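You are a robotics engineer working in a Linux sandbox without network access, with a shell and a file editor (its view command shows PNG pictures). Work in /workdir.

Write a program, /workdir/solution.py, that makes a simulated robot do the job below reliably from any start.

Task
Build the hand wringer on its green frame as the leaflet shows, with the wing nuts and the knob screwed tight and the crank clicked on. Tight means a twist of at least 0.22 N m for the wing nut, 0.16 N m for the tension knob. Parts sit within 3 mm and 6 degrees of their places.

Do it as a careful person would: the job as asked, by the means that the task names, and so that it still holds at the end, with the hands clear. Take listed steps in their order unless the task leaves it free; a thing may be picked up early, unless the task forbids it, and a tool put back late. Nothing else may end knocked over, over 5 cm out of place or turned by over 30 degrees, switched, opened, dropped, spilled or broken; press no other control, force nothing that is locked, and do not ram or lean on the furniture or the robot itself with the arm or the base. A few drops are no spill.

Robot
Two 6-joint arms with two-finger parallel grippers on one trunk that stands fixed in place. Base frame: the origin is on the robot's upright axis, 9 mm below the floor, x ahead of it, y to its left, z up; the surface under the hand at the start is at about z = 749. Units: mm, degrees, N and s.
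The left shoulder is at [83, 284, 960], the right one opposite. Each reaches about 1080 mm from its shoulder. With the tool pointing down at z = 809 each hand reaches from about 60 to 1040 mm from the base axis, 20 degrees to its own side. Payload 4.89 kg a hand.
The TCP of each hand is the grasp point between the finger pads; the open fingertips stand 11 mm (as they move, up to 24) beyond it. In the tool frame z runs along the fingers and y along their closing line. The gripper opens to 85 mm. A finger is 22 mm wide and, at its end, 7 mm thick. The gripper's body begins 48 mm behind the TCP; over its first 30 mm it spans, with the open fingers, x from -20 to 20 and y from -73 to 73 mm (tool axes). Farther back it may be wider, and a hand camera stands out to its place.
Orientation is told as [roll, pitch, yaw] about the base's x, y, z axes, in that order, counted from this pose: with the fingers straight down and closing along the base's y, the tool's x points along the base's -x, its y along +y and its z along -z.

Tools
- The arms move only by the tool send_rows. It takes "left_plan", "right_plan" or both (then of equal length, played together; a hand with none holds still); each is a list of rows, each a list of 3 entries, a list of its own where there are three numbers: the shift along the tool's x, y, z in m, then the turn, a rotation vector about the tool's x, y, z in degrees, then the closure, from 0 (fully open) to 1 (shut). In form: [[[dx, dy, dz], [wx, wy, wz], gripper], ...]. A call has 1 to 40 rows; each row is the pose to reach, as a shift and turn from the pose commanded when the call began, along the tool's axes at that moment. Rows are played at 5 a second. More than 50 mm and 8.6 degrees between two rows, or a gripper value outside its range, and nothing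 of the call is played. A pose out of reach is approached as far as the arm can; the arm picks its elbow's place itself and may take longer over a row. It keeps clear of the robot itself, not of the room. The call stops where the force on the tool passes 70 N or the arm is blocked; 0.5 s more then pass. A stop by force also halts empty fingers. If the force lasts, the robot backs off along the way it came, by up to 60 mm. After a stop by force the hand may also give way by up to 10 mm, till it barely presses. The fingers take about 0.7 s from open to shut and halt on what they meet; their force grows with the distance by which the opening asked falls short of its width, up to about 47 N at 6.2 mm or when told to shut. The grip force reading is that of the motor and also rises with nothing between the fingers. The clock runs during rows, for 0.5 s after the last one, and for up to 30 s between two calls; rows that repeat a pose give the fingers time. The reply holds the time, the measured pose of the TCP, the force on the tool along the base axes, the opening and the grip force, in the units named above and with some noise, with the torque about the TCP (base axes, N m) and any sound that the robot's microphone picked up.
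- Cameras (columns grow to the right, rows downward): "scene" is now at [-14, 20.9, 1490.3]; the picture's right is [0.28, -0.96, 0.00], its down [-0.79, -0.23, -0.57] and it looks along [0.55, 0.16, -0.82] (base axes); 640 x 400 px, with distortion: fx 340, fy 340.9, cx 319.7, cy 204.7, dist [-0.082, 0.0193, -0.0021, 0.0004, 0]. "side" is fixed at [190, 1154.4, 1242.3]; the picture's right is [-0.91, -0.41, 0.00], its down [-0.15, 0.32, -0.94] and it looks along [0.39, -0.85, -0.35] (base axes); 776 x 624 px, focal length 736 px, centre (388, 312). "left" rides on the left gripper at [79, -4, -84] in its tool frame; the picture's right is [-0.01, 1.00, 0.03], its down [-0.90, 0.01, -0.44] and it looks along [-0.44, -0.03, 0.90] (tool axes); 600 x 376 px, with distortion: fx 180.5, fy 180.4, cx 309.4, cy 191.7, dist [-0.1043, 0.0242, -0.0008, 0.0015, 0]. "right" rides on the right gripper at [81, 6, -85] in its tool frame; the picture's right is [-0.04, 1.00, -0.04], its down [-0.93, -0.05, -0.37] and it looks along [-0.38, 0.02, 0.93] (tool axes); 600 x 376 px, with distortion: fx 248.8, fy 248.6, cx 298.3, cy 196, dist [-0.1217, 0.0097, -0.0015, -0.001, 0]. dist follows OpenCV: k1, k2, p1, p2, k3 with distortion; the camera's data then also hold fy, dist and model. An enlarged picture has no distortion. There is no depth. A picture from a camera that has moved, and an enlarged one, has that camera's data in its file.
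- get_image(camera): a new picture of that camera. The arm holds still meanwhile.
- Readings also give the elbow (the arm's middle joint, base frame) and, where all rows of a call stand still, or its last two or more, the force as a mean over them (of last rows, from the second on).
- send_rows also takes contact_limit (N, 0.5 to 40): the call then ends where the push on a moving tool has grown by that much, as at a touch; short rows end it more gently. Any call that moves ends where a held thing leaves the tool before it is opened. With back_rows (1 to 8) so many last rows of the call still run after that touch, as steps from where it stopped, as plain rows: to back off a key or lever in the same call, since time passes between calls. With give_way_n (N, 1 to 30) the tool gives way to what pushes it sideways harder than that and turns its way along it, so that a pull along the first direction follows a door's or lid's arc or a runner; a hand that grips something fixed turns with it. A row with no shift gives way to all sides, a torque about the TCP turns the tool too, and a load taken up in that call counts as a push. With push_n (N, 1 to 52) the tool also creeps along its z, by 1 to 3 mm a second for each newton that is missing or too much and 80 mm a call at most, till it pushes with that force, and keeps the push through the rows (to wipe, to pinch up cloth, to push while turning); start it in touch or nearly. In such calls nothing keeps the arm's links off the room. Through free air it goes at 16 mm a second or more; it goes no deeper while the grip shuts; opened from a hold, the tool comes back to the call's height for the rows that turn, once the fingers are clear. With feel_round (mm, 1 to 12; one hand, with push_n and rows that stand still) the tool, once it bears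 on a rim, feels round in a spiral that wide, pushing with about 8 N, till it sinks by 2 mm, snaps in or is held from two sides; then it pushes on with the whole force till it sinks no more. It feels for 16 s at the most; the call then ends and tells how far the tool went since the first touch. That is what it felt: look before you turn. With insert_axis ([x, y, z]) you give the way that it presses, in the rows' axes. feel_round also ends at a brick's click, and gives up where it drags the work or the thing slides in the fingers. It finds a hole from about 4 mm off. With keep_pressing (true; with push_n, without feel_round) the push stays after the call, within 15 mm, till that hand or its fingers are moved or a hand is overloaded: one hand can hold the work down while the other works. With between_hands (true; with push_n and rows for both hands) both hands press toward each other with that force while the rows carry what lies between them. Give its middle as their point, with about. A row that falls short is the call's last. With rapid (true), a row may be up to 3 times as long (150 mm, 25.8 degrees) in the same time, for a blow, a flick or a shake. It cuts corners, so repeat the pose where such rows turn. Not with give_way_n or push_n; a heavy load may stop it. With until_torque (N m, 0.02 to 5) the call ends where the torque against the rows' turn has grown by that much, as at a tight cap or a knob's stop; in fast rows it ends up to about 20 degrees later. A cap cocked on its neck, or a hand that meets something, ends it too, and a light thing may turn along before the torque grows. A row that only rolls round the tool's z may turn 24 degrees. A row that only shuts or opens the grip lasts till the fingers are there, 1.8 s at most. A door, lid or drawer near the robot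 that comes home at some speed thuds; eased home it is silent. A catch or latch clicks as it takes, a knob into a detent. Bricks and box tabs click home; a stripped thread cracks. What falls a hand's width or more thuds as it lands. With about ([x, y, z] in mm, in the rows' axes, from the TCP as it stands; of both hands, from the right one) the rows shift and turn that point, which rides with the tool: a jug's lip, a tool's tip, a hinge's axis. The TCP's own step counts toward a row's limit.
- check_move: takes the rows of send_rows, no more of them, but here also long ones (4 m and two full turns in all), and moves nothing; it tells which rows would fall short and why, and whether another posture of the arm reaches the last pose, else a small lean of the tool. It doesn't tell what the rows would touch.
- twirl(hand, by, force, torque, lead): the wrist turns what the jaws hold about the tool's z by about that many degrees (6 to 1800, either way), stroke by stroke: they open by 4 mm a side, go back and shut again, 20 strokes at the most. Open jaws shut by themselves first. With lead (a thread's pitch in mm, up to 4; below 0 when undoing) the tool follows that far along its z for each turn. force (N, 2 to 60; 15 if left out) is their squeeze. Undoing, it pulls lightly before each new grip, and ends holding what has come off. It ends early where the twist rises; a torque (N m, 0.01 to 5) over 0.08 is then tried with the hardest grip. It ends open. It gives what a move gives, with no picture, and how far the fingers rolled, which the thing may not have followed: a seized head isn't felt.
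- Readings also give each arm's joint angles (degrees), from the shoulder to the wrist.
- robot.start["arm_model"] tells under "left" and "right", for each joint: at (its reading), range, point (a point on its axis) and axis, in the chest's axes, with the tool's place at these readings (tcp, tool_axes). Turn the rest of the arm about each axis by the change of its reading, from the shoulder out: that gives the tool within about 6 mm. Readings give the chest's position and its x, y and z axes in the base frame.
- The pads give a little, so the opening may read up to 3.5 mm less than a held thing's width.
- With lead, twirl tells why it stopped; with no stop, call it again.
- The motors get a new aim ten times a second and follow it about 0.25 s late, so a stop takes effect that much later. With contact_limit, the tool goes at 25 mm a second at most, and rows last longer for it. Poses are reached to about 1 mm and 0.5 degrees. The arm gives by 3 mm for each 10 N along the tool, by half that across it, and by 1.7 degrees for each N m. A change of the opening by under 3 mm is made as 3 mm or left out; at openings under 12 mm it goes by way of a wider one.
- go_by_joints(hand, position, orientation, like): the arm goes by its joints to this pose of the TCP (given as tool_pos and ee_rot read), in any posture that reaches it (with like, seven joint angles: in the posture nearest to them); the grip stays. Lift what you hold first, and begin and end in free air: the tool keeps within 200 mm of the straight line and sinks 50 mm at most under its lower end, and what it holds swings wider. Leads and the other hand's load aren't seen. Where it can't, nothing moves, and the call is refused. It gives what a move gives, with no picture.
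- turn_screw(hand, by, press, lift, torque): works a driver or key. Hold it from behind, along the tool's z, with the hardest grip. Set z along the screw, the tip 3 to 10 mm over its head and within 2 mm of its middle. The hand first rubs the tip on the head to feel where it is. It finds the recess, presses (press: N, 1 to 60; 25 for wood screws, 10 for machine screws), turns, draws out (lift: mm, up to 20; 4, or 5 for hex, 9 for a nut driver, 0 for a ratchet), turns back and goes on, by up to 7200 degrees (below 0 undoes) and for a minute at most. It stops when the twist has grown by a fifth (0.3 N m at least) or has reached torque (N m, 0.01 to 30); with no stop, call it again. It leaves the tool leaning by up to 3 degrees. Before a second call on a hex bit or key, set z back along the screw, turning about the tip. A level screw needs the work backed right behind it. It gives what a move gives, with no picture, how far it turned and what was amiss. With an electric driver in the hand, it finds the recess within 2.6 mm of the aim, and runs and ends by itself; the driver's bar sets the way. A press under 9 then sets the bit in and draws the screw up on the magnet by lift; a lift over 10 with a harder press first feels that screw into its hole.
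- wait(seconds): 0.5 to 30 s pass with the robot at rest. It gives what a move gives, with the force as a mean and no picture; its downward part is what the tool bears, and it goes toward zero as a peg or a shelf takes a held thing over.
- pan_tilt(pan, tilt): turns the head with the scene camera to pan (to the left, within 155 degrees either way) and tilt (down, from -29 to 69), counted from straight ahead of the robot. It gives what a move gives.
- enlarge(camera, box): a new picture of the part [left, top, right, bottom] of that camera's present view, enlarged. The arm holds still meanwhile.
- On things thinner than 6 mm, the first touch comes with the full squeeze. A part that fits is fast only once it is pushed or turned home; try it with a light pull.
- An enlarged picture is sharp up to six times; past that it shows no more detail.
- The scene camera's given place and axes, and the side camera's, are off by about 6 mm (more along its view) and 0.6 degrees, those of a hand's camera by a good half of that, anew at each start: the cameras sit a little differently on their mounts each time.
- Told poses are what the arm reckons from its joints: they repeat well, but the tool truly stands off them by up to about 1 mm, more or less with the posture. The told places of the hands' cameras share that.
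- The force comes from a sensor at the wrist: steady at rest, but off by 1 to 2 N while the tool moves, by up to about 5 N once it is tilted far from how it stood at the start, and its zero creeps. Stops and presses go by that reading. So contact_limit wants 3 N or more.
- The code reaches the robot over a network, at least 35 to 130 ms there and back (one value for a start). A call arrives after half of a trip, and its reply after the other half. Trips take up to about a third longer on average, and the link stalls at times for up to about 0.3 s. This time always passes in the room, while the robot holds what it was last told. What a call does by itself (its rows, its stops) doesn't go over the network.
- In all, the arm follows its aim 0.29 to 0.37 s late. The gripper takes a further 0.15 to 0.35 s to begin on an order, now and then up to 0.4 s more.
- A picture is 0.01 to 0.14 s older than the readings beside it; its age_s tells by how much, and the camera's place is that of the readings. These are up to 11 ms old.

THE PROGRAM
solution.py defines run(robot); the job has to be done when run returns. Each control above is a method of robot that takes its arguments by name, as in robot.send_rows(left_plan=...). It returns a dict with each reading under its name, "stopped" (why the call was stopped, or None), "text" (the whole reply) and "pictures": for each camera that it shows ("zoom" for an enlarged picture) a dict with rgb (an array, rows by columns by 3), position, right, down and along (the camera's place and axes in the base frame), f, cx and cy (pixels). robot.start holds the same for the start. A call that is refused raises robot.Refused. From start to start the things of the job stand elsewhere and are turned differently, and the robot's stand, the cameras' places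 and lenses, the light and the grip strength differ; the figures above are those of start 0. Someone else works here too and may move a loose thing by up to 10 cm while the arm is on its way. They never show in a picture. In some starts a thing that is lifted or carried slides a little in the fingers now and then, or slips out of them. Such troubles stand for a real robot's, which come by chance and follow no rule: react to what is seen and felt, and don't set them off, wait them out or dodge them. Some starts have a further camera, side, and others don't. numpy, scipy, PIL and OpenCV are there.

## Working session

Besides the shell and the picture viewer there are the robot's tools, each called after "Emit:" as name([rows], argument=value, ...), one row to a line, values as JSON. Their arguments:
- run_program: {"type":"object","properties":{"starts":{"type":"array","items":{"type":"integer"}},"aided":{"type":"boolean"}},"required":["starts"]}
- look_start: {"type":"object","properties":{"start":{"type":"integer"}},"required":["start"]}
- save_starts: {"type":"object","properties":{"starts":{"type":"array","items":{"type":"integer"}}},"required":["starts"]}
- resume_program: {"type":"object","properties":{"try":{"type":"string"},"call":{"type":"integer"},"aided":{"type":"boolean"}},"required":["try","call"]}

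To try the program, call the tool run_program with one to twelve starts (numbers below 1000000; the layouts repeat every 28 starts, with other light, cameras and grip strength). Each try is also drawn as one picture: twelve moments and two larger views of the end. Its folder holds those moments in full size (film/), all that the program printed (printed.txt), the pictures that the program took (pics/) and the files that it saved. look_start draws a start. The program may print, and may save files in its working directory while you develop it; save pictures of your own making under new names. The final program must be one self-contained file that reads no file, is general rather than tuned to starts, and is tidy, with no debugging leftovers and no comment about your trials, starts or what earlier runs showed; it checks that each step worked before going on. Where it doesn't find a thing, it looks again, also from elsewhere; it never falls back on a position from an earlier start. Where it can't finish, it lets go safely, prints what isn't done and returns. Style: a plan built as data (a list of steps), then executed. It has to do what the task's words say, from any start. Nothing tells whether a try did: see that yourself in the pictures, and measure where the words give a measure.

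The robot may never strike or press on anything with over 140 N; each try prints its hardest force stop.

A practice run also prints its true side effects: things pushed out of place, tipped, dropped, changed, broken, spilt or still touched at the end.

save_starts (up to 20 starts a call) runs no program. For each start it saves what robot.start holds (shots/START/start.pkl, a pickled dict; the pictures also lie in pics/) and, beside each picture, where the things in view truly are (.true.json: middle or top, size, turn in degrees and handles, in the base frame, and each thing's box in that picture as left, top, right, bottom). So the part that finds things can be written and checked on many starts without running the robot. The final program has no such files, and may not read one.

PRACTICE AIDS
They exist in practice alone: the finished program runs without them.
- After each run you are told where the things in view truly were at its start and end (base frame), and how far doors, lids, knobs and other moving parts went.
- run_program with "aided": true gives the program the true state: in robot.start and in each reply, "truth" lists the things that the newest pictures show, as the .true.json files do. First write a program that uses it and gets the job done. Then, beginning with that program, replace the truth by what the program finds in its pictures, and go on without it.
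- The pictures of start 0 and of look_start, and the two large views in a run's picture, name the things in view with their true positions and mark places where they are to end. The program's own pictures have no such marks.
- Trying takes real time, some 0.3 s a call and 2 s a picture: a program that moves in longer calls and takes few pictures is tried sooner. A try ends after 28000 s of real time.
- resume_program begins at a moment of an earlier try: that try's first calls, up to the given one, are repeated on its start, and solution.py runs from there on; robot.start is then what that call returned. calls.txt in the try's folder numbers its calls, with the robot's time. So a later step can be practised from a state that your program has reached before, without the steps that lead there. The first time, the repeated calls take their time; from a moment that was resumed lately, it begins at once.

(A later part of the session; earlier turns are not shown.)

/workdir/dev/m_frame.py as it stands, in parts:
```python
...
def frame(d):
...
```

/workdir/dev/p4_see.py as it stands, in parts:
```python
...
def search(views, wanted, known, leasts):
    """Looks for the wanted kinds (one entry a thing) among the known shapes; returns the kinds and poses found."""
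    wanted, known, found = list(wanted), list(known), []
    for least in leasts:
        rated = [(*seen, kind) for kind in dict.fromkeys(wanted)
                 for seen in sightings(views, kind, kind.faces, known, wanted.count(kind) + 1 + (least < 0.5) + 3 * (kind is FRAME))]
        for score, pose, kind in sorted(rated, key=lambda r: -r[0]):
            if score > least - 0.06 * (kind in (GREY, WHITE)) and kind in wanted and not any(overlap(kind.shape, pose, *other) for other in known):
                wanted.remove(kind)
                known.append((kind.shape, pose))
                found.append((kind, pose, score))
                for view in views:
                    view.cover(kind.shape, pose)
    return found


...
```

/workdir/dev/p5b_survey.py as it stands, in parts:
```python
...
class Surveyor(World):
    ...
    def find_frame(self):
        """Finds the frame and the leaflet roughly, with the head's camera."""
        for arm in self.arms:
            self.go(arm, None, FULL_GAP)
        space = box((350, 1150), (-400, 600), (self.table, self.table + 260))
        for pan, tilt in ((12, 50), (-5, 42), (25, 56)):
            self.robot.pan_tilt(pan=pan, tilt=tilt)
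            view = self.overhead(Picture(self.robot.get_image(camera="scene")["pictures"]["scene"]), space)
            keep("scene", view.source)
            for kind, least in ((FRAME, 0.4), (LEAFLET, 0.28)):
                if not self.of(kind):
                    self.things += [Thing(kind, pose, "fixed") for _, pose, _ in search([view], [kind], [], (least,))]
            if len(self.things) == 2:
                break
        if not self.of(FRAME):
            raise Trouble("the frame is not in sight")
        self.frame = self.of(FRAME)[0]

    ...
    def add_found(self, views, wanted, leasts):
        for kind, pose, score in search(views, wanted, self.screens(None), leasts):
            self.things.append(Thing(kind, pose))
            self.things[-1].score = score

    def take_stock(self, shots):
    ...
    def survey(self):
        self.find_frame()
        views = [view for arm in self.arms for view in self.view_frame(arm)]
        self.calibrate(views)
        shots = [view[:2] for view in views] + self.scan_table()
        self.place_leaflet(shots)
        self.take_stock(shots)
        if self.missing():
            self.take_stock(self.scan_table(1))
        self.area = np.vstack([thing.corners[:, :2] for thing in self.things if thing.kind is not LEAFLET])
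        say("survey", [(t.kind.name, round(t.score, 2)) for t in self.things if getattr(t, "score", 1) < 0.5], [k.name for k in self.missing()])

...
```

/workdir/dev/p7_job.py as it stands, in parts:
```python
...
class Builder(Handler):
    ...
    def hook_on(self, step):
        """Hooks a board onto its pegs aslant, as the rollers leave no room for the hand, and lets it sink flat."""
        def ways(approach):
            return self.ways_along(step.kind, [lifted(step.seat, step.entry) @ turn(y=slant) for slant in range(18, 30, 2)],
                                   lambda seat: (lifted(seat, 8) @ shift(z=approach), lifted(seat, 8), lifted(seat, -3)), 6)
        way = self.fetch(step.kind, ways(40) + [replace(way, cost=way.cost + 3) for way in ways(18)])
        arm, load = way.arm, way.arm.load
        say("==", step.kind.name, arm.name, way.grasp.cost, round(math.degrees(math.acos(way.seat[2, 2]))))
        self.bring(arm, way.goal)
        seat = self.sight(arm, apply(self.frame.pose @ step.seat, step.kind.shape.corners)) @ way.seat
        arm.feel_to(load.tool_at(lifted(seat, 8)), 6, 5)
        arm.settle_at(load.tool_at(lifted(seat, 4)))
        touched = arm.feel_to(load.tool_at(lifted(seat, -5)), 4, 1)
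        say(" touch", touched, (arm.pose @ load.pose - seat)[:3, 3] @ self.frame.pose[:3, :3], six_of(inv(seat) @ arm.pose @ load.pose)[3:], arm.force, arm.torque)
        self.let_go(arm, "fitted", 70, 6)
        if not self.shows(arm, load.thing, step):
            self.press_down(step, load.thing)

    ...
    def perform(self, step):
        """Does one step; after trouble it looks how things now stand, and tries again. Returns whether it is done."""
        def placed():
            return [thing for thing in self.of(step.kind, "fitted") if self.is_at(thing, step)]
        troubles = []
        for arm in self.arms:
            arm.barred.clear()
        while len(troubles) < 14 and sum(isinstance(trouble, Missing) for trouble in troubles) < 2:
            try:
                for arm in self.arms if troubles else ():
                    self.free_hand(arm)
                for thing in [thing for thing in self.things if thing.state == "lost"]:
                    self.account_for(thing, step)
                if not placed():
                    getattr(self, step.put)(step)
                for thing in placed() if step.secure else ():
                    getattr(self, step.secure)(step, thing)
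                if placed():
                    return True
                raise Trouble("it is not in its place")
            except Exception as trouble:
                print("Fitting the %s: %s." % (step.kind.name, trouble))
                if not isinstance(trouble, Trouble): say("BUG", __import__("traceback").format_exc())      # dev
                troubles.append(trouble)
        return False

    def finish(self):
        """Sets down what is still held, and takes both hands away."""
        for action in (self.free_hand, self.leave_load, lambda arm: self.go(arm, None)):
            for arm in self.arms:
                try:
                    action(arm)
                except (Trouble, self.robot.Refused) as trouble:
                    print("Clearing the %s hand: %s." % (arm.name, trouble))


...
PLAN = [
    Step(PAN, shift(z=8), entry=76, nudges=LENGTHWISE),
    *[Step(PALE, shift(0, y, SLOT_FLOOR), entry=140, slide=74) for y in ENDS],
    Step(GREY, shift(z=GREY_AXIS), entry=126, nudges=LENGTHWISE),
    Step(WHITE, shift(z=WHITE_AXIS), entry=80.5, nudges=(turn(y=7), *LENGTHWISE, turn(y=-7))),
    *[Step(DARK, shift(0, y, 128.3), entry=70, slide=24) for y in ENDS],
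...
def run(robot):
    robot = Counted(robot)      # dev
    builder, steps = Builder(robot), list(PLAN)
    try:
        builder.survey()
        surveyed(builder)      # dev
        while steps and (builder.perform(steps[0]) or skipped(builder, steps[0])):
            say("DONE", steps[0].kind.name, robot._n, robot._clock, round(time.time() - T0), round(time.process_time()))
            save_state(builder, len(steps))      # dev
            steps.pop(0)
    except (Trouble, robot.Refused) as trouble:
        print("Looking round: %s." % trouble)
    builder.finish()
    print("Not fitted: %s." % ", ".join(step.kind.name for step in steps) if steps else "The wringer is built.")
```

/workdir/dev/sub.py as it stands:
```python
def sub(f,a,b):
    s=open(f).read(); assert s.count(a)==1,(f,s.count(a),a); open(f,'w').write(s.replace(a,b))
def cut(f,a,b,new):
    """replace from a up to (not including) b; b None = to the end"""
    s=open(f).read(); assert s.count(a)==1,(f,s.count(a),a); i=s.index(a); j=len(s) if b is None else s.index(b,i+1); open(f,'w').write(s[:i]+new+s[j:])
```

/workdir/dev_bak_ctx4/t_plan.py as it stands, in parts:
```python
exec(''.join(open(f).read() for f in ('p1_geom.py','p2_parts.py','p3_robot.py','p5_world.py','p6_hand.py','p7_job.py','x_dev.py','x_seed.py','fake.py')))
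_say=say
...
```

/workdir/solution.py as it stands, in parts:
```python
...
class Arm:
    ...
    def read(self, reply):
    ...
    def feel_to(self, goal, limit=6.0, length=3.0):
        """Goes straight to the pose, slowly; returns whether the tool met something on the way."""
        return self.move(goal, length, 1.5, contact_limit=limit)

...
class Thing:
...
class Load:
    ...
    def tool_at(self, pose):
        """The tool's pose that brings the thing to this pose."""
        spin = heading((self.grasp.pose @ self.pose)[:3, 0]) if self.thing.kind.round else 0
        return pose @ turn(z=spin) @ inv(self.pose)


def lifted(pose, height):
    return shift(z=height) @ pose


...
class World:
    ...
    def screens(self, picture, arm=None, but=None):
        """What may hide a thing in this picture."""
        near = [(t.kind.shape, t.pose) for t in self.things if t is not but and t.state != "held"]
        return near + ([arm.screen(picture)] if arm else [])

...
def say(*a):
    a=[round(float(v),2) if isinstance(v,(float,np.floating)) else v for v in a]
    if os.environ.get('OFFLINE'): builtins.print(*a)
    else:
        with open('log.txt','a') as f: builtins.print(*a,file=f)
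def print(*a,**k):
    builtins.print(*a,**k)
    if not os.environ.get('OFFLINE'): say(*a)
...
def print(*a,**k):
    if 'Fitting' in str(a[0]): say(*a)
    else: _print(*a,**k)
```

```bash
cd /workdir/dev && cat p1_geom.py
```

```text
import copy
import functools
import heapq
import itertools
import math
from dataclasses import dataclass, replace

import cv2
import numpy as np
from scipy.optimize import least_squares
from scipy.spatial import ConvexHull, KDTree
from scipy.spatial.transform import Rotation


# ---------------------------------------------------------------- poses (4 x 4 matrices, mm and degrees)

def shift(x=0.0, y=0.0, z=0.0):
    T = np.eye(4)
    T[:3, 3] = x, y, z
    return T


def turn(x=0.0, y=0.0, z=0.0):
    T = np.eye(4)
    T[:3, :3] = cv2.Rodrigues(np.radians(np.array([x, y, z], float)))[0]
    return T


def motion(six):
    """The pose that is shifted by the first three numbers and turned by the last three."""
    T = turn(*six[3:])
    T[:3, 3] = six[:3]
    return T


def six_of(T):
    return np.r_[T[:3, 3], Rotation.from_matrix(T[:3, :3]).as_rotvec(degrees=True)]


def inv(T):
    U = np.eye(4)
    U[:3, :3] = T[:3, :3].T
    U[:3, 3] = -T[:3, :3].T @ T[:3, 3]
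    return U


def apply(T, points):
    return np.asarray(points, float) @ T[:3, :3].T + T[:3, 3]


def unit(v):
    v = np.asarray(v, float)
    return v / np.maximum(np.linalg.norm(v, axis=-1, keepdims=True), 1e-9)


def heading(v):
    return math.degrees(math.atan2(v[1], v[0]))


def upright(pose):
    return shift(*pose[:3, 3]) @ turn(z=heading(pose[:3, 0]))


def wrap(angle, period=360.0):
    return (angle + period / 2) % period - period / 2


def apart(A, B):
    """Distance and angle between two poses."""
    d = six_of(inv(A) @ B)
    return np.linalg.norm(d[:3]), np.linalg.norm(d[3:])


# ---------------------------------------------------------------- shapes made of convex solids

def box(xs, ys, zs):
    return np.array([(x, y, z) for x in xs for y in ys for z in zs], float)


def pm(half):
    return -half, half


def lathe(profile, at=(0, 0, 0), axis=2, sides=24):
    """A solid of revolution from (radius, height) pairs."""
    a = np.arange(sides) * 2 * np.pi / sides
    points = np.vstack([np.c_[r * np.cos(a), r * np.sin(a), np.full(sides, h)] for r, h in profile])
    return np.roll(points, axis + 1, axis=1) + at


def mirrored(solids, *axes):
    for axis in axes:
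        solids = list(solids) + [s * np.where(np.arange(3) == axis, -1, 1) for s in solids]
    return solids


class Shape:
    """A union of convex solids, with the rims of its holes, and points strewn along its edges."""

    def __init__(self, solids, rims=(), step=2.0):
        self.solids = solids
        self.corners = np.vstack(list(solids) + [ring for ring, _ in rims])
        planes, edges, first = [], [], 0
        for k, solid in enumerate(solids):
            hull = ConvexHull(solid)
            planes.append(np.unique(hull.equations.round(5), axis=0))
            for i, (triangle, others) in enumerate(zip(hull.simplices, hull.neighbors)):
                for opposite, j in enumerate(others):
                    n1, n2 = hull.equations[i, :3], hull.equations[j, :3]
                    if i < j and n1 @ n2 < 0.9995:
                        edges.append((*(np.delete(triangle, opposite) + first), k, *n1, *n2))
            first += len(solid)
        for ring, normal in rims:
            edges += [(first + i, first + (i + 1) % len(ring), -1, *normal, *normal) for i in range(len(ring))]
            first += len(ring)
        self.planes = np.vstack(planes)
        self.starts = np.cumsum([0] + [len(p) for p in planes[:-1]])
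        self._strew(np.array(edges), step)
        self.low, self.high = self.corners.min(0), self.corners.max(0)
        self.centre = (self.low + self.high) / 2
        self.radius = np.linalg.norm(self.corners - self.centre, axis=1).max()
        skin = np.vstack([self.corners, self.points])
        self.skin = skin[np.unique(np.round(skin / 4), axis=0, return_index=True)[1]]

    def _strew(self, edges, step):
        ends = edges[:, :2].astype(int)
        length = np.linalg.norm(self.corners[ends[:, 1]] - self.corners[ends[:, 0]], axis=1)
        count = np.maximum(1, np.round(length / step)).astype(int)
        which = np.repeat(np.arange(len(edges)), count)
        part = np.concatenate([(np.arange(n) + 0.5) / n for n in count])
        a, b = self.corners[ends[which, 0]], self.corners[ends[which, 1]]
        points, n1, n2 = a + (b - a) * part[:, None], edges[which, 3:6], edges[which, 6:9]
        rim = edges[which, 2] < 0
        off1 = self.depth(points + 0.1 * unit(n1 - n2) + 0.02 * n1) > 0
        off2 = self.depth(points + 0.1 * unit(n2 - n1) + 0.02 * n2) > 0
        ahead = self.depth(points + 0.1 * unit(n1 + n2)) > 0
        keep = rim | ~(off1 | off2) | ((off1 != off2) & ahead)
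        self.points, self.along = points[keep], unit(b - a)[keep]
        self.n1, self.n2 = n1[keep], n2[keep]
        self.sharp = (rim | ((n1 * n2).sum(1) < 0.87))[keep]
        self.weight = (length / count / step)[which][keep]
        self.ends, self.part = ends[which][keep], part[keep]

    def depth(self, points):
        """How deep each point lies inside the shape (negative outside)."""
        height = points @ self.planes[:, :3].T + self.planes[:, 3]
        return -np.maximum.reduceat(height, self.starts, axis=1).min(1)

    def hides(self, eye, points, slack=0.5):
        """Whether the shape lies between the eye and each point."""
        ray = (points - eye).astype(np.float32)
        rate = ray @ self.planes[:, :3].T.astype(np.float32)
        rate[np.abs(rate) < 1e-6] = 1e-6
        at = -(self.planes[:, :3] @ eye + self.planes[:, 3] + 0.05).astype(np.float32) / rate
        enter = np.maximum.reduceat(np.where(rate < 0, at, 0), self.starts, axis=1)
        leave = np.minimum.reduceat(np.where(rate > 0, at, 1), self.starts, axis=1)
        return ((leave - enter) * np.linalg.norm(ray, axis=1)[:, None] > slack * 0.1).any(1)

    def edges_seen(self, eye, most=None):
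        """Indices of the edge points that show from the eye, and which of them are on an outline."""
        to_eye = eye - self.points
        f1, f2 = (self.n1 * to_eye).sum(1) > 0, (self.n2 * to_eye).sum(1) > 0
        index = np.flatnonzero((f1 != f2) | (self.sharp & f1))
        if most and len(index) > most:
            index = index[np.linspace(0, len(index) - 1, most).astype(int)]
        index = index[~self.hides(eye, self.points[index])]
        return index, (f1 != f2)[index]


def distance(shape, pose, other, other_pose, limit):
    """About how far two shapes are apart, up to the limit; negative where they overlap."""
    T = inv(other_pose) @ pose
    if np.linalg.norm(apply(T, shape.centre) - other.centre) < shape.radius + other.radius + limit:
        for a, b, U in ((shape, other, T), (other, shape, inv(T))):
            points = apply(U, a.skin)
            points = points[((points > b.low - limit) & (points < b.high + limit)).all(1)]
            if len(points):
                limit = min(limit, -b.depth(points).max())
    return limit


# ---------------------------------------------------------------- pictures

class Picture:
    """A picture with its camera. A hand's picture keeps the tool's pose, so the camera's mount can be corrected."""

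    def __init__(self, data, pose=None, tool=None):
        self.rgb = data["rgb"]
        self.height, self.width = self.rgb.shape[:2]
        self.f = np.array([data["f"], data.get("fy", data["f"])], float)
        self.centre = np.array([data["cx"], data["cy"]], float)
        self.dist = None if data.get("dist") is None else np.array(data["dist"], float)
        self.pose = camera_pose(data) if pose is None else pose
        self.tool = tool
        self.smooth = cv2.GaussianBlur(np.sqrt(self.rgb.astype(np.float32) + 6) * 16, (0, 0), 0.8)

    def pixels(self, points):
        """Pixels of points that are given in the camera's axes."""
        xy = points[:, :2] / np.maximum(points[:, 2:], 1.0)
        if self.dist is not None:
            k1, k2, p1, p2, _ = self.dist
            x, y = xy.T
            r2 = np.minimum(x * x + y * y, 0.9 / (3 * abs(k1)) if k2 < 0.45 * k1 * k1 else 9)
            xy = xy * (1 + k1 * r2 + k2 * r2 * r2)[:, None] + np.c_[2 * p1 * x * y + p2 * (r2 + 2 * x * x),
                                                                    2 * p2 * x * y + p1 * (r2 + 2 * y * y)]
        return xy * self.f + self.centre

    def project(self, points):
        return self.pixels(apply(inv(self.pose), np.atleast_2d(points)))

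    def inside(self, uv, margin=0):
        return (uv >= margin).all(-1) & (uv <= np.array([self.width, self.height]) - 1 - margin).all(-1)

    def rays(self, uv):
        xy = (np.atleast_2d(uv) - self.centre) / self.f
        if self.dist is not None:
            xy = cv2.undistortPointsIter(xy[:, None].astype(float), np.eye(3), self.dist, None, None,
                                         (cv2.TERM_CRITERIA_COUNT, 30, 0))[:, 0]
        return unit(np.c_[xy, np.ones(len(xy))] @ self.pose[:3, :3].T)

    def on_level(self, uv, z):
        """Where the rays of these pixels meet the level z."""
        rays = self.rays(uv)
        return self.pose[:3, 3] + rays * (z - self.pose[2, 3]) / np.minimum(rays[:, 2:], -0.05)

    def scale(self, point):
        """Pixels to the millimetre at a point."""
        return self.f[0] / max((point - self.pose[:3, 3]) @ self.pose[:3, 2], 30.0)


def camera_pose(data):
    T = shift(*data["position"])
    T[:3, :3] = Rotation.from_matrix(np.c_[data["right"], data["down"], data["along"]]).as_matrix()
    return T


def sample(image, uv):
    uv = uv.astype(np.float32)
    flat = uv.reshape(len(uv), -1, 2)
    values = cv2.remap(image, flat[..., 0], flat[..., 1], cv2.INTER_LINEAR, borderMode=cv2.BORDER_REPLICATE)
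    return values.reshape(uv.shape[:-1] + image.shape[2:])


# ---------------------------------------------------------------- fitting a shape to the edges in pictures

def shown_edges(picture, shape, in_camera, screens=(), most=700):
    """The edge points that show when the shape has this pose in the camera's axes: indices, pixels, normals,
    and which are on an outline. Screens are other shapes, with their poses in the base frame, that may hide it."""
    index, outline = shape.edges_seen(inv(in_camera)[:3, 3], most)
    points = apply(in_camera, shape.points[index])
    uv = picture.pixels(points)
    along = picture.pixels(points + 0.2 * shape.along[index] @ in_camera[:3, :3].T) - uv
    keep = picture.inside(uv, 3) & (points[:, 2] > 20)
    keep &= np.linalg.norm(along, axis=1) * points[:, 2] > 0.05 * picture.f[0]
    for screen, pose in screens:
        if keep.any():
            T = inv(pose) @ picture.pose
            keep[keep] = ~screen.hides(T[:3, 3], apply(T, points[keep]))
    return index[keep], uv[keep], unit(along[keep])[:, ::-1] * [1, -1], outline[keep]


def edge_offsets(picture, uv, normal, reach, choices=3):
    """The strongest edges across each point within reach pixels: their offsets and strengths."""
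    steps = np.arange(-math.ceil(reach) - 2, math.ceil(reach) + 3)
    line = uv[:, None] + normal[:, None] * steps[:, None]
    side = (normal[:, ::-1] * [1, -1])[:, None]
    profile = sum(sample(picture.smooth, line + k * side) for k in (-2, -1, 0, 1, 2)) / 5
    slope = np.linalg.norm(profile[:, 2:] - profile[:, :-2], axis=2) / 2
    before, here, after = slope[:, :-2], slope[:, 1:-1], slope[:, 2:]
    peak = np.where((here > before) & (here >= after), here, 0)
    offset = steps[2:-2] + 0.5 * (before - after) / np.minimum(before - 2 * here + after, -1e-6)
    best = np.argsort(-peak, axis=1)[:, :choices]
    return np.take_along_axis(offset, best, 1), np.take_along_axis(peak, best, 1)


def edge_matches(picture, shape, in_camera, reach, screens, most=700):
    """For the shape's edge points: their indices, normals and which are on an outline; where the picture has edges
    across them within reach (mm), how far these are trusted, and the reach in pixels. None if the shape is hidden."""
    index, uv, normal, outline = shown_edges(picture, shape, in_camera, screens, most)
    if len(index) < 5:
        return None
    width = max(reach * picture.f[0] / np.median(apply(in_camera, shape.points[index])[:, 2]), 2.0)
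    offset, strength = edge_offsets(picture, uv, normal, width)
    trust = np.clip((strength - 1.0) / np.where(outline, 9.0, 6.0)[:, None], 0, 1)
    return index, normal, outline, (uv * normal).sum(1)[:, None] + offset, trust, width


def promise(picture, shape, in_camera, screens):
    """A quick measure of how well the picture's edges agree with this pose."""
    match = edge_matches(picture, shape, in_camera, 1.2, screens, 200)
    return match[4].max(1).mean() if match else 0


def evidence(picture, shape, pose, screens):
    """The length (mm) of the picture's edges that the shape accounts for, less that of its edges which are not there."""
    index, uv, normal, _ = shown_edges(picture, shape, inv(picture.pose) @ pose, screens, None)
    if len(index) < 5:
        return 0
    scale = picture.scale(apply(pose, shape.centre))
    offset, strength = edge_offsets(picture, uv, normal, max(0.7 * scale, 1), 1)
    held = np.clip((strength[:, 0] - 1) / 3, 0, 1)
    uv = uv + normal * offset * (held[:, None] > 0)
    gaps = uv[:, None] - uv
    same = (np.linalg.norm(gaps, axis=2) < 5 * scale) & (np.abs((gaps * normal).sum(2)) < 1.5)
    return 10 * (held - 0.5) @ (shape.weight[index] / (same @ shape.weight[index]))


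@dataclass
class Fit:
    x: np.ndarray
    support: float = 0.0      # the share of the outline that has an edge under it
    merit: float = 0.0        # how closely all its edges are met


def fit_edges(views, shape, place, spread, reaches, screens=(), start=0.0):
    """Finds the numbers x for which the shape, at place(x, picture) in each camera's axes, lies on the pictures'
    edges. spread tells how far each number may be from zero; reaches (mm) are the search widths, round by round."""
    x, spread = np.zeros(len(spread)) + start, np.asarray(spread, float)
    for reach in reaches:
        matches = [(picture, edge_matches(picture, shape, place(x, picture), reach, screens)) for picture in views]
        matches = [(picture, *match) for picture, match in matches if match]
        for narrowing in (0.7, 0.5, 0.35, 0.3):
            lhs, rhs, held, shown = np.diag(1 / spread ** 2), -x / spread ** 2, np.zeros(2), np.full(2, 1e-9)
            for picture, index, normal, outline, found, trust, width in matches:
                def across(y):
                    return (picture.pixels(apply(place(y, picture), shape.points[index])) * normal).sum(1)
                now = across(x)
                slope = np.stack([(across(x + 0.01 * e) - now) / 0.01 for e in np.eye(len(x))], 1)
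                miss = found - now[:, None]
                vote = trust * np.exp(-0.5 * (miss / max(width * narrowing, 0.7)) ** 2)
                pick = vote.argmax(1)[:, None]
                miss, vote = np.take_along_axis(miss, pick, 1)[:, 0], np.take_along_axis(vote, pick, 1)[:, 0]
                length = shape.weight[index]
                lhs += slope.T @ (slope * (0.5 * vote * length)[:, None])
                rhs += slope.T @ (miss * 0.5 * vote * length)
                held += (length * outline * np.minimum(1, 3 * vote)) @ (np.abs(miss) < max(1.5, width / 2)), length @ np.sqrt(vote)
                shown += length @ outline, length.sum()
            x = x + np.linalg.solve(lhs, rhs)
    return Fit(x, *held / shown)


def shaken(fit, views, shape, place, spread, screens):
    """The best of a fit and of further fits from close by, as it may have caught on a neighbouring edge;
    a large shape may also have caught with its long edges alone, far from its place."""
    def refit(start):
        return fit_edges(views, shape, place, spread, (1.2, 0.8, 0.6), screens, start)

    def worth(other):
        return sum(evidence(picture, shape, picture.pose @ place(other.x, picture), screens) for picture in views)
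    sizes = np.r_[[1.6] * 3, [min(8, 100 / shape.radius)] * 3, np.zeros(len(spread) - 6)]
    steps = np.diag(sizes)[(np.array(spread) >= 1) & (sizes > 0)]
    if shape.radius > 45:
        rivals = [refit(max((fit.x + k * step for k in range(-12, 13) if abs(k) > 1),
                            key=lambda x: promise(views[0], shape, place(x, views[0]), screens[-1:]))) for step in steps]
        fit = max([fit] + rivals, key=lambda other: worth(other) + 15 * (other is fit))
    return max([fit] + [refit(fit.x + sign * step) for step in steps for sign in (-1, 1)], key=lambda other: other.merit)


def refine(views, shape, pose, spread, reaches, screens=(), axes=None, shake=False):
    """The shape's pose fitted to the pictures, and the fit's support. The six spreads count about the shape's
    middle, along the given axes (those of the base if none are given)."""
    pivot = shift(*apply(pose, shape.centre))
    if axes is not None:
        pivot[:3, :3] = axes[:3, :3]
    rest = inv(pivot) @ pose

    def place(x, picture):
        return inv(picture.pose) @ pivot @ motion(x) @ rest
    fit = fit_edges(views, shape, place, spread, reaches, screens)
    if shake:
        fit = shaken(fit, views, shape, place, spread, screens)
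    return pivot @ motion(fit.x) @ rest, fit.support
```

```bash
cd /workdir/dev && cp -r /workdir/dev /workdir/dev_bak_041 2>/dev/null; cat > /tmp/e.py <<'EOF'
from sub import *
sub('p1_geom.py','import copy\n','''"""Builds the hand wringer on its green frame.

The parts are modelled as solids. The hands' cameras are calibrated on the frame, the parts are found on the table by
their colours and outlines, and each pose is measured by fitting the model to the pictures' edges. PLAN, at the end of
the file, lists the leaflet's steps. A step takes its part (turning it over first if need be), measures it in the
fingers, leads it into its guides by touch and checks that it sits; after any trouble it looks again and retries.
"""
import copy
''')
sub('p4_see.py','''                found.append((kind, pose, score))
''','''                found.append((kind, pose))
                if score < 0.5: say("weak", kind.name, score)      # dev
''')
sub('p5b_survey.py','for _, pose, _ in search([view]','for _, pose in search([view]')
sub('p5b_survey.py','''        for kind, pose, score in search(views, wanted, self.screens(None), leasts):
            self.things.append(Thing(kind, pose))
            self.things[-1].score = score
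''','''        self.things += [Thing(kind, pose) for kind, pose in search(views, wanted, self.screens(None), leasts)]
''')
sub('p5b_survey.py','''[(t.kind.name, round(t.score, 2)) for t in self.things if getattr(t, "score", 1) < 0.5], ''','')
sub('p7_job.py','''        touched = arm.feel_to(load.tool_at(lifted(seat, -5)), 4, 1)
        say(" touch", touched,''','''        arm.feel_to(load.tool_at(lifted(seat, -5)), 4, 1)
        say(" touch", bool(arm.reply["stopped"]),''')
sub('p7_job.py','''                except (Trouble, self.robot.Refused) as trouble:
                    print("Clearing''','''                except Exception as trouble:
                    print("Clearing''')
sub('p7_job.py','''    except (Trouble, robot.Refused) as trouble:
        print("Looking round''','''    except Exception as trouble:
        print("Looking round''')
EOF
PYTHONPATH=. python3 /tmp/e.py; grep -n "search(\|\.score" *.py | grep -v "^p[0-9]" | cut -c1-140 | head; cat > strip.py <<'EOF'
# builds the final solution.py: the parts without their logging
import ast,sys,re,builtins
src=''.join(open(f).read() for f in open('PARTS').read().split())
L=src.split('\n'); drop={i for i,l in enumerate(L) if l.rstrip().endswith('# dev')}
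for n in ast.walk(ast.parse(src)):
    if isinstance(n,ast.Expr) and isinstance(n.value,ast.Call) and isinstance(n.value.func,ast.Name) and n.value.func.id in('say','dbg','case','keep'):
        assert L[n.lineno-1].strip().startswith(n.value.func.id) or n.lineno-1 in drop,L[n.lineno-1]
        drop|=set(range(n.lineno-1,n.end_lineno))
out='\n'.join(l for i,l in enumerate(L) if i not in drop)
tree=ast.parse(out); open(sys.argv[1] if sys.argv[1:] else '../solution.py','w').write(out)
# a small lint: unknown names, unused locals, unused globals, methods and attributes, long lines
stores={n.id for n in ast.walk(tree) if isinstance(n,ast.Name) and not isinstance(n.ctx,ast.Load)}
stores|={n.name for n in ast.walk(tree) if isinstance(n,(ast.FunctionDef,ast.ClassDef,ast.ExceptHandler))}|{n.arg for n in ast.walk(tree) if isinstance(n,ast.arg)}
imports={(a.asname or a.name) for n in ast.walk(tree) if isinstance(n,(ast.Import,ast.ImportFrom)) for a in n.names}
loads={n.id for n in ast.walk(tree) if isinstance(n,ast.Name) and isinstance(n.ctx,ast.Load)}
attrs={n.attr for n in ast.walk(tree) if isinstance(n,ast.Attribute) and isinstance(n.ctx,ast.Load)}|{n.value for n in ast.walk(tree) if isinstance(n,ast.Constant) and isinstance(n.value,str)}
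print('unknown',loads-stores-imports-set(dir(builtins)))
print('unused',(stores|imports)-loads-attrs-{'_',None,'run','__init__','__post_init__'},{n.attr for n in ast.walk(tree) if isinstance(n,ast.Attribute) and isinstance(n.ctx,ast.Store)}-attrs)
for f in ast.walk(tree):
    if isinstance(f,ast.FunctionDef):
        s={n.id for n in ast.walk(f) if isinstance(n,ast.Name) and isinstance(n.ctx,ast.Store)}|{a.arg for a in f.args.args}
        u=s-{n.id for n in ast.walk(f) if isinstance(n,ast.Name) and isinstance(n.ctx,ast.Load)}-{'_','self'}
        if u: print('unused in',f.name,u)
import symtable
def walk(t):
    for s in t.get_symbols():
        if s.is_global() and s.is_referenced() and s.get_name() not in top and not hasattr(builtins,s.get_name()): print('undefined',t.get_name(),s.get_name())
    for c in t.get_children(): walk(c)
T=symtable.symtable(out,'s','exec'); top={s.get_name() for s in T.get_symbols() if s.is_assigned() or s.is_imported() or s.is_namespace()}; walk(T)
O=out.split('\n'); print(len(O),'lines; over 140:',[i+1 for i,l in enumerate(O) if len(l)>140])
EOF
python3 strip.py /tmp/final.py
```

```text
near.py:20:            s=float(re.search(r'(left|right) ([\d.]+)',l).group(2))
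nuts.py:15:        elif l.startswith('  SLIP'): m=re.search(r'(-?[\d.]+) ([\d.]+) \[',l); out.append('SLIP(%s,%s)'%(w[1],m.group(1)))
slips.py:10:            name=next((re.search(r': the (.*) slipped',m)[1] for m in L[i:i+3] if 'slipped' in m),'?'); end=None
t_see0.py:10:        f=search([v],[kind],[],(0.2,))
t_see1.py:9:        pose=search([v],[kind],items,(0.28,))[0][1]
t_see1.py:18:    F=search(V,[k for k in LOOSE for _ in range(k.count)],items); out=[]
t_see2.py:8:    x=np.array(re.search(r'calibrated \[(.*?)\]',open(run.replace('sweep.pkl','printed.txt')).read()).group(1).split(),float)
t_see2.py:26:            got.append(f'{t.score*100:.0f}'+(f'!ERR{e:.0f}' if e>4 else ''))
t_stock.py:8:    say(R[-3:],[k.name for k in w.missing()],off,[round(float(t.score),2) for t in w.of(PAN)+w.of(SPRING)],[round(float(t.score
unknown {'skipped'}
unused {'BOSS_TOP'} {'ends', 'part'}
undefined run skipped
2335 lines; over 140: [1067, 1652, 1837, 1979, 2111, 2113, 2194, 2217]
```

```bash
cd /workdir/dev && grep -n "BOSS_TOP\|\.ends\|\.part\b" *.py | cut -c1-150; for n in 1067 1652 1837 1979 2111 2113 2194 2217; do sed -n ${n}p /tmp/final.py; done; awk 'length>130' /tmp/final.py | wc -l;  awk 'length>120' /tmp/final.py | wc -l; wc /tmp/final.py
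```

```text
meas.py:52:                e=sh.ends[idx]; t=sh.part[idx][:,None]
p1_geom.py:149:        self.ends, self.part = ends[which][keep], part[keep]
p2_parts.py:79:GREY_AXIS, WHITE_AXIS, BRIDGE_TOP, BOSS_TOP, BAR_TOP = 82.0, 127.5, 210.0, 218.0, 191.0
strip.py:4:L=src.split('\n'); drop={i for i,l in enumerate(L) if l.rstrip().endswith('# dev')}
t_see0.py:7:    if run.endswith('113'): Image.fromarray(np.hstack([np.rot90(x) for x in (v.rgb,(np.dstack([v.maps['print'],abs(v.maps['straight']),abs
            if score > least - 0.06 * (kind in (GREY, WHITE)) and kind in wanted and not any(overlap(kind.shape, pose, *other) for other in known):
        misses = sum(apart(tool @ spin, other)[0] < 20 and apart(tool @ spin, other)[1] < 7.5 for other in self.misses for spin in spins(180))
                if self.is_clear(arm, [step @ tool for step in steps], load.grasp.opening, min(math.hypot(x, y) / 20, 6), load=load, floor=False):
    guesses = sorted((seat @ shift(*back * way) @ twist @ tilt for way in np.arange(0, step.entry + 6, 3) for twist in twists for tilt in tilts),
        guesses = sorted((lifted(seat, height) @ turn(z=angle) for height in range(0, 18, 3) for angle in range(0, 360 // len(thing.kind.twins), 10)),
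        pose, support = max((refine([picture], shape, guess, (0.5, 0.5, 3, 0.1, 0.1, 8), (3, 2, 1, 0.6), screens) for guess in guesses[-4:]),
                    and self.is_clear(arm, [shift(*push * -way) @ backed(tool, back) for way, back in ((18, 0), (30, 0), (30, 25), (30, 50))], 0, 2):
            pose, support = max((refine([picture], SQUARE, seat @ turn(y=angle), (0.7, 1, 0.7, 0.1, 6, 0.1), (2, 1.2, 0.7, 0.4), screens, seat)
36
101
  2334  16020 128172 /tmp/final.py
```

```bash
cd /workdir/dev && for f in $(cat PARTS); do awk -v f=$f 'length>130 && !/# dev$/ && !/^ *(say|dbg|case)\(/ {print f":"NR":"$0}' $f; done
```

```text
p1_geom.py:343:                held += (length * outline * np.minimum(1, 3 * vote)) @ (np.abs(miss) < max(1.5, width / 2)), length @ np.sqrt(vote)
p2_parts.py:30:    body = [np.vstack([box(pm(17), pm(24), (-60,)), lathe([(39, -100), (39, -145)], sides=12)]), box(pm(17), pm(20), (-60, -50.5)),
p2_parts.py:225:    others=pinches([(0, 0, 95), (0, 0, 80)], X, 64, (8, 4), ALL_ROUND) + pinches([(-22, 0, 99), (22, 0, 99)], Y, 29.8, (8,), ALL_ROUND))
p3_robot.py:103:        links = ((wrist + 45 * z, wrist - 20 * z), (wrist, knuckle - 20 * link), (knuckle, forearm + 25 * outward), (forearm, elbow))
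p4_see.py:38:    """A picture redrawn as if its camera looked straight down, with maps (in percent) of the paints and of the edges' directions."""
p4_see.py:169:        return refine(pictures, kind.shape, pose, (5, 5, 0.6, spin, 0.05, 8), reaches, screens, turn(z=heading(pose[:3, 2])), shake)
p4_see.py:200:        showing = [v for v in views if v is not view and v.source.inside(v.source.project(middle), -near * v.source.scale(middle))[0]]
p4_see.py:214:                 for seen in sightings(views, kind, kind.faces, known, wanted.count(kind) + 1 + (least < 0.5) + 3 * (kind is FRAME))]
p4_see.py:216:            if score > least - 0.06 * (kind in (GREY, WHITE)) and kind in wanted and not any(overlap(kind.shape, pose, *other) for other in known):
p5_world.py:143:                    and self.is_clear(arm, halves[:-1], gap, max(room) if np.linalg.norm((A - B)[:2, 3]) > 80 else min(room), load=load):
p5_world.py:154:        overs = [eased(arm, upright_tool(*T[:2, 3], self.table + height, lean_and_yaw(T)[1]), 40) for height in (310, 370) for T in (A, B)]
p5b_survey.py:147:            poses = [pivot @ turn(z=yaw) @ inv(pivot) @ lifted(leaflet.pose, self.table - leaflet.pose[2, 3]) for yaw in range(-10, 11, 2)]
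p5b_survey.py:160:        return [shot for offset in offsets for shot in self.look_down(self.frame.pose[:2, 3] + offset, 470 - 70 * turned, 320, turned)]
p5b_survey.py:200:        """Looks at a thing closely, from several sides, to tell how it lies; returns how surely (above 0) it is what it seemed."""
p6_hand.py:68:        onward = [[g for g in grasps if g in useful and any(serves(kind, face @ twin, g) for twin in kind.twins)] for face in left]
p6_hand.py:123:        misses = sum(apart(tool @ spin, other)[0] < 20 and apart(tool @ spin, other)[1] < 7.5 for other in self.misses for spin in spins(180))
p6_hand.py:134:        rated = [(cost + more, way, twin, grasp) for cost, way, twin in rated for more, grasp in ((0, way.grasp), (4, way.grasp.narrow))]
p6_hand.py:176:                and self.is_clear(arm, [lifted(rest, height) @ grasp.pose for height in (12, 25, 40)], grasp.width, 4, skip=[thing])
p6_hand.py:187:                if suits(rest) if face is thing.kind.faces[0] else not taking or next(self.takes(thing, rest, ways(taking)), None):
p6_hand.py:197:        flips = spins(180) if thing.kind in (GUARD, *ROLLERS) and thing.pose[2, 2] > 0.99 else [UPRIGHT]      # much alike from behind
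p6_hand.py:199:                            key=lambda fit: evidence(picture, thing.kind.shape, fit[0], screens) - apart(fit[0], thing.pose)[1] / 4)
p6_hand.py:316:                if self.is_clear(arm, [step @ tool for step in steps], load.grasp.opening, min(math.hypot(x, y) / 20, 6), load=load, floor=False):
p6_hand.py:317:                    heapq.heappush(front, (np.linalg.norm(goals - load.thing.centre[:2] - (x, y), axis=1).min(), (x, y), way + steps))
p6_hand.py:324:        ways = [(grasp.cost + strain(arm, thing.pose @ grasp.pose), arm, grasp) for grasp in rough_grasps(thing) for arm in self.arms]
p7_job.py:6:               for radius, angles in ((1.1, (0, 180, 90, 270)), (1.6, (45, 225, 135, 315)), (2.4, range(0, 360, 60))) for angle in angles)
p7_job.py:29:    guesses = sorted((seat @ shift(*back * way) @ twist @ tilt for way in np.arange(0, step.entry + 6, 3) for twist in twists for tilt in tilts),
p7_job.py:95:            if apart(nudge, UPRIGHT)[0] > 4.5 or not self.is_clear(arm, [at(way) for way in ways[::4] if way > near], arm.gap, -1.0):
p7_job.py:120:        pose, support = refine([picture], shape, seat, (1, 1, 0.3, 0.3, 0.3, 0.5), (2.5, 1.5, 1, 0.6), screens, seat, thing.kind in ROLLERS)
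p7_job.py:168:        guesses = sorted((lifted(seat, height) @ turn(z=angle) for height in range(0, 18, 3) for angle in range(0, 360 // len(thing.kind.twins), 10)),
p7_job.py:170:        pose, support = max((refine([picture], shape, guess, (0.5, 0.5, 3, 0.1, 0.1, 8), (3, 2, 1, 0.6), screens) for guess in guesses[-4:]),
p7_job.py:250:        """Brings a hand's shut fingertips 30 mm before one of the spots on the thing; returns the arm and the tool's pose there."""
p7_job.py:254:                 for lean in ((15, 30, 45) if push[2] else (35, 45, 52)) for spin in heading(self.frame.pose[:3, 0]) + np.array((90, -90))]
p7_job.py:258:                    and self.is_clear(arm, [shift(*push * -way) @ backed(tool, back) for way, back in ((18, 0), (30, 0), (30, 25), (30, 50))], 0, 2):
p7_job.py:282:            pose, support = max((refine([picture], SQUARE, seat @ turn(y=angle), (0.7, 1, 0.7, 0.1, 6, 0.1), (2, 1.2, 0.7, 0.4), screens, seat)
p7_job.py:329:        pictures = [arm.look(space) for arm in self.round_trip(replace(thing, pose=seat), 3, thing)] if self.is_at(thing, step, 80) else []
p7_job.py:389:    Step(GUARD, shift(0, 133.7, 50), entry=106, nudges=(*AROUND[2:4], UPRIGHT, *AROUND[:8], turn(z=1.5), turn(z=-1.5), *AROUND[8:])),
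```

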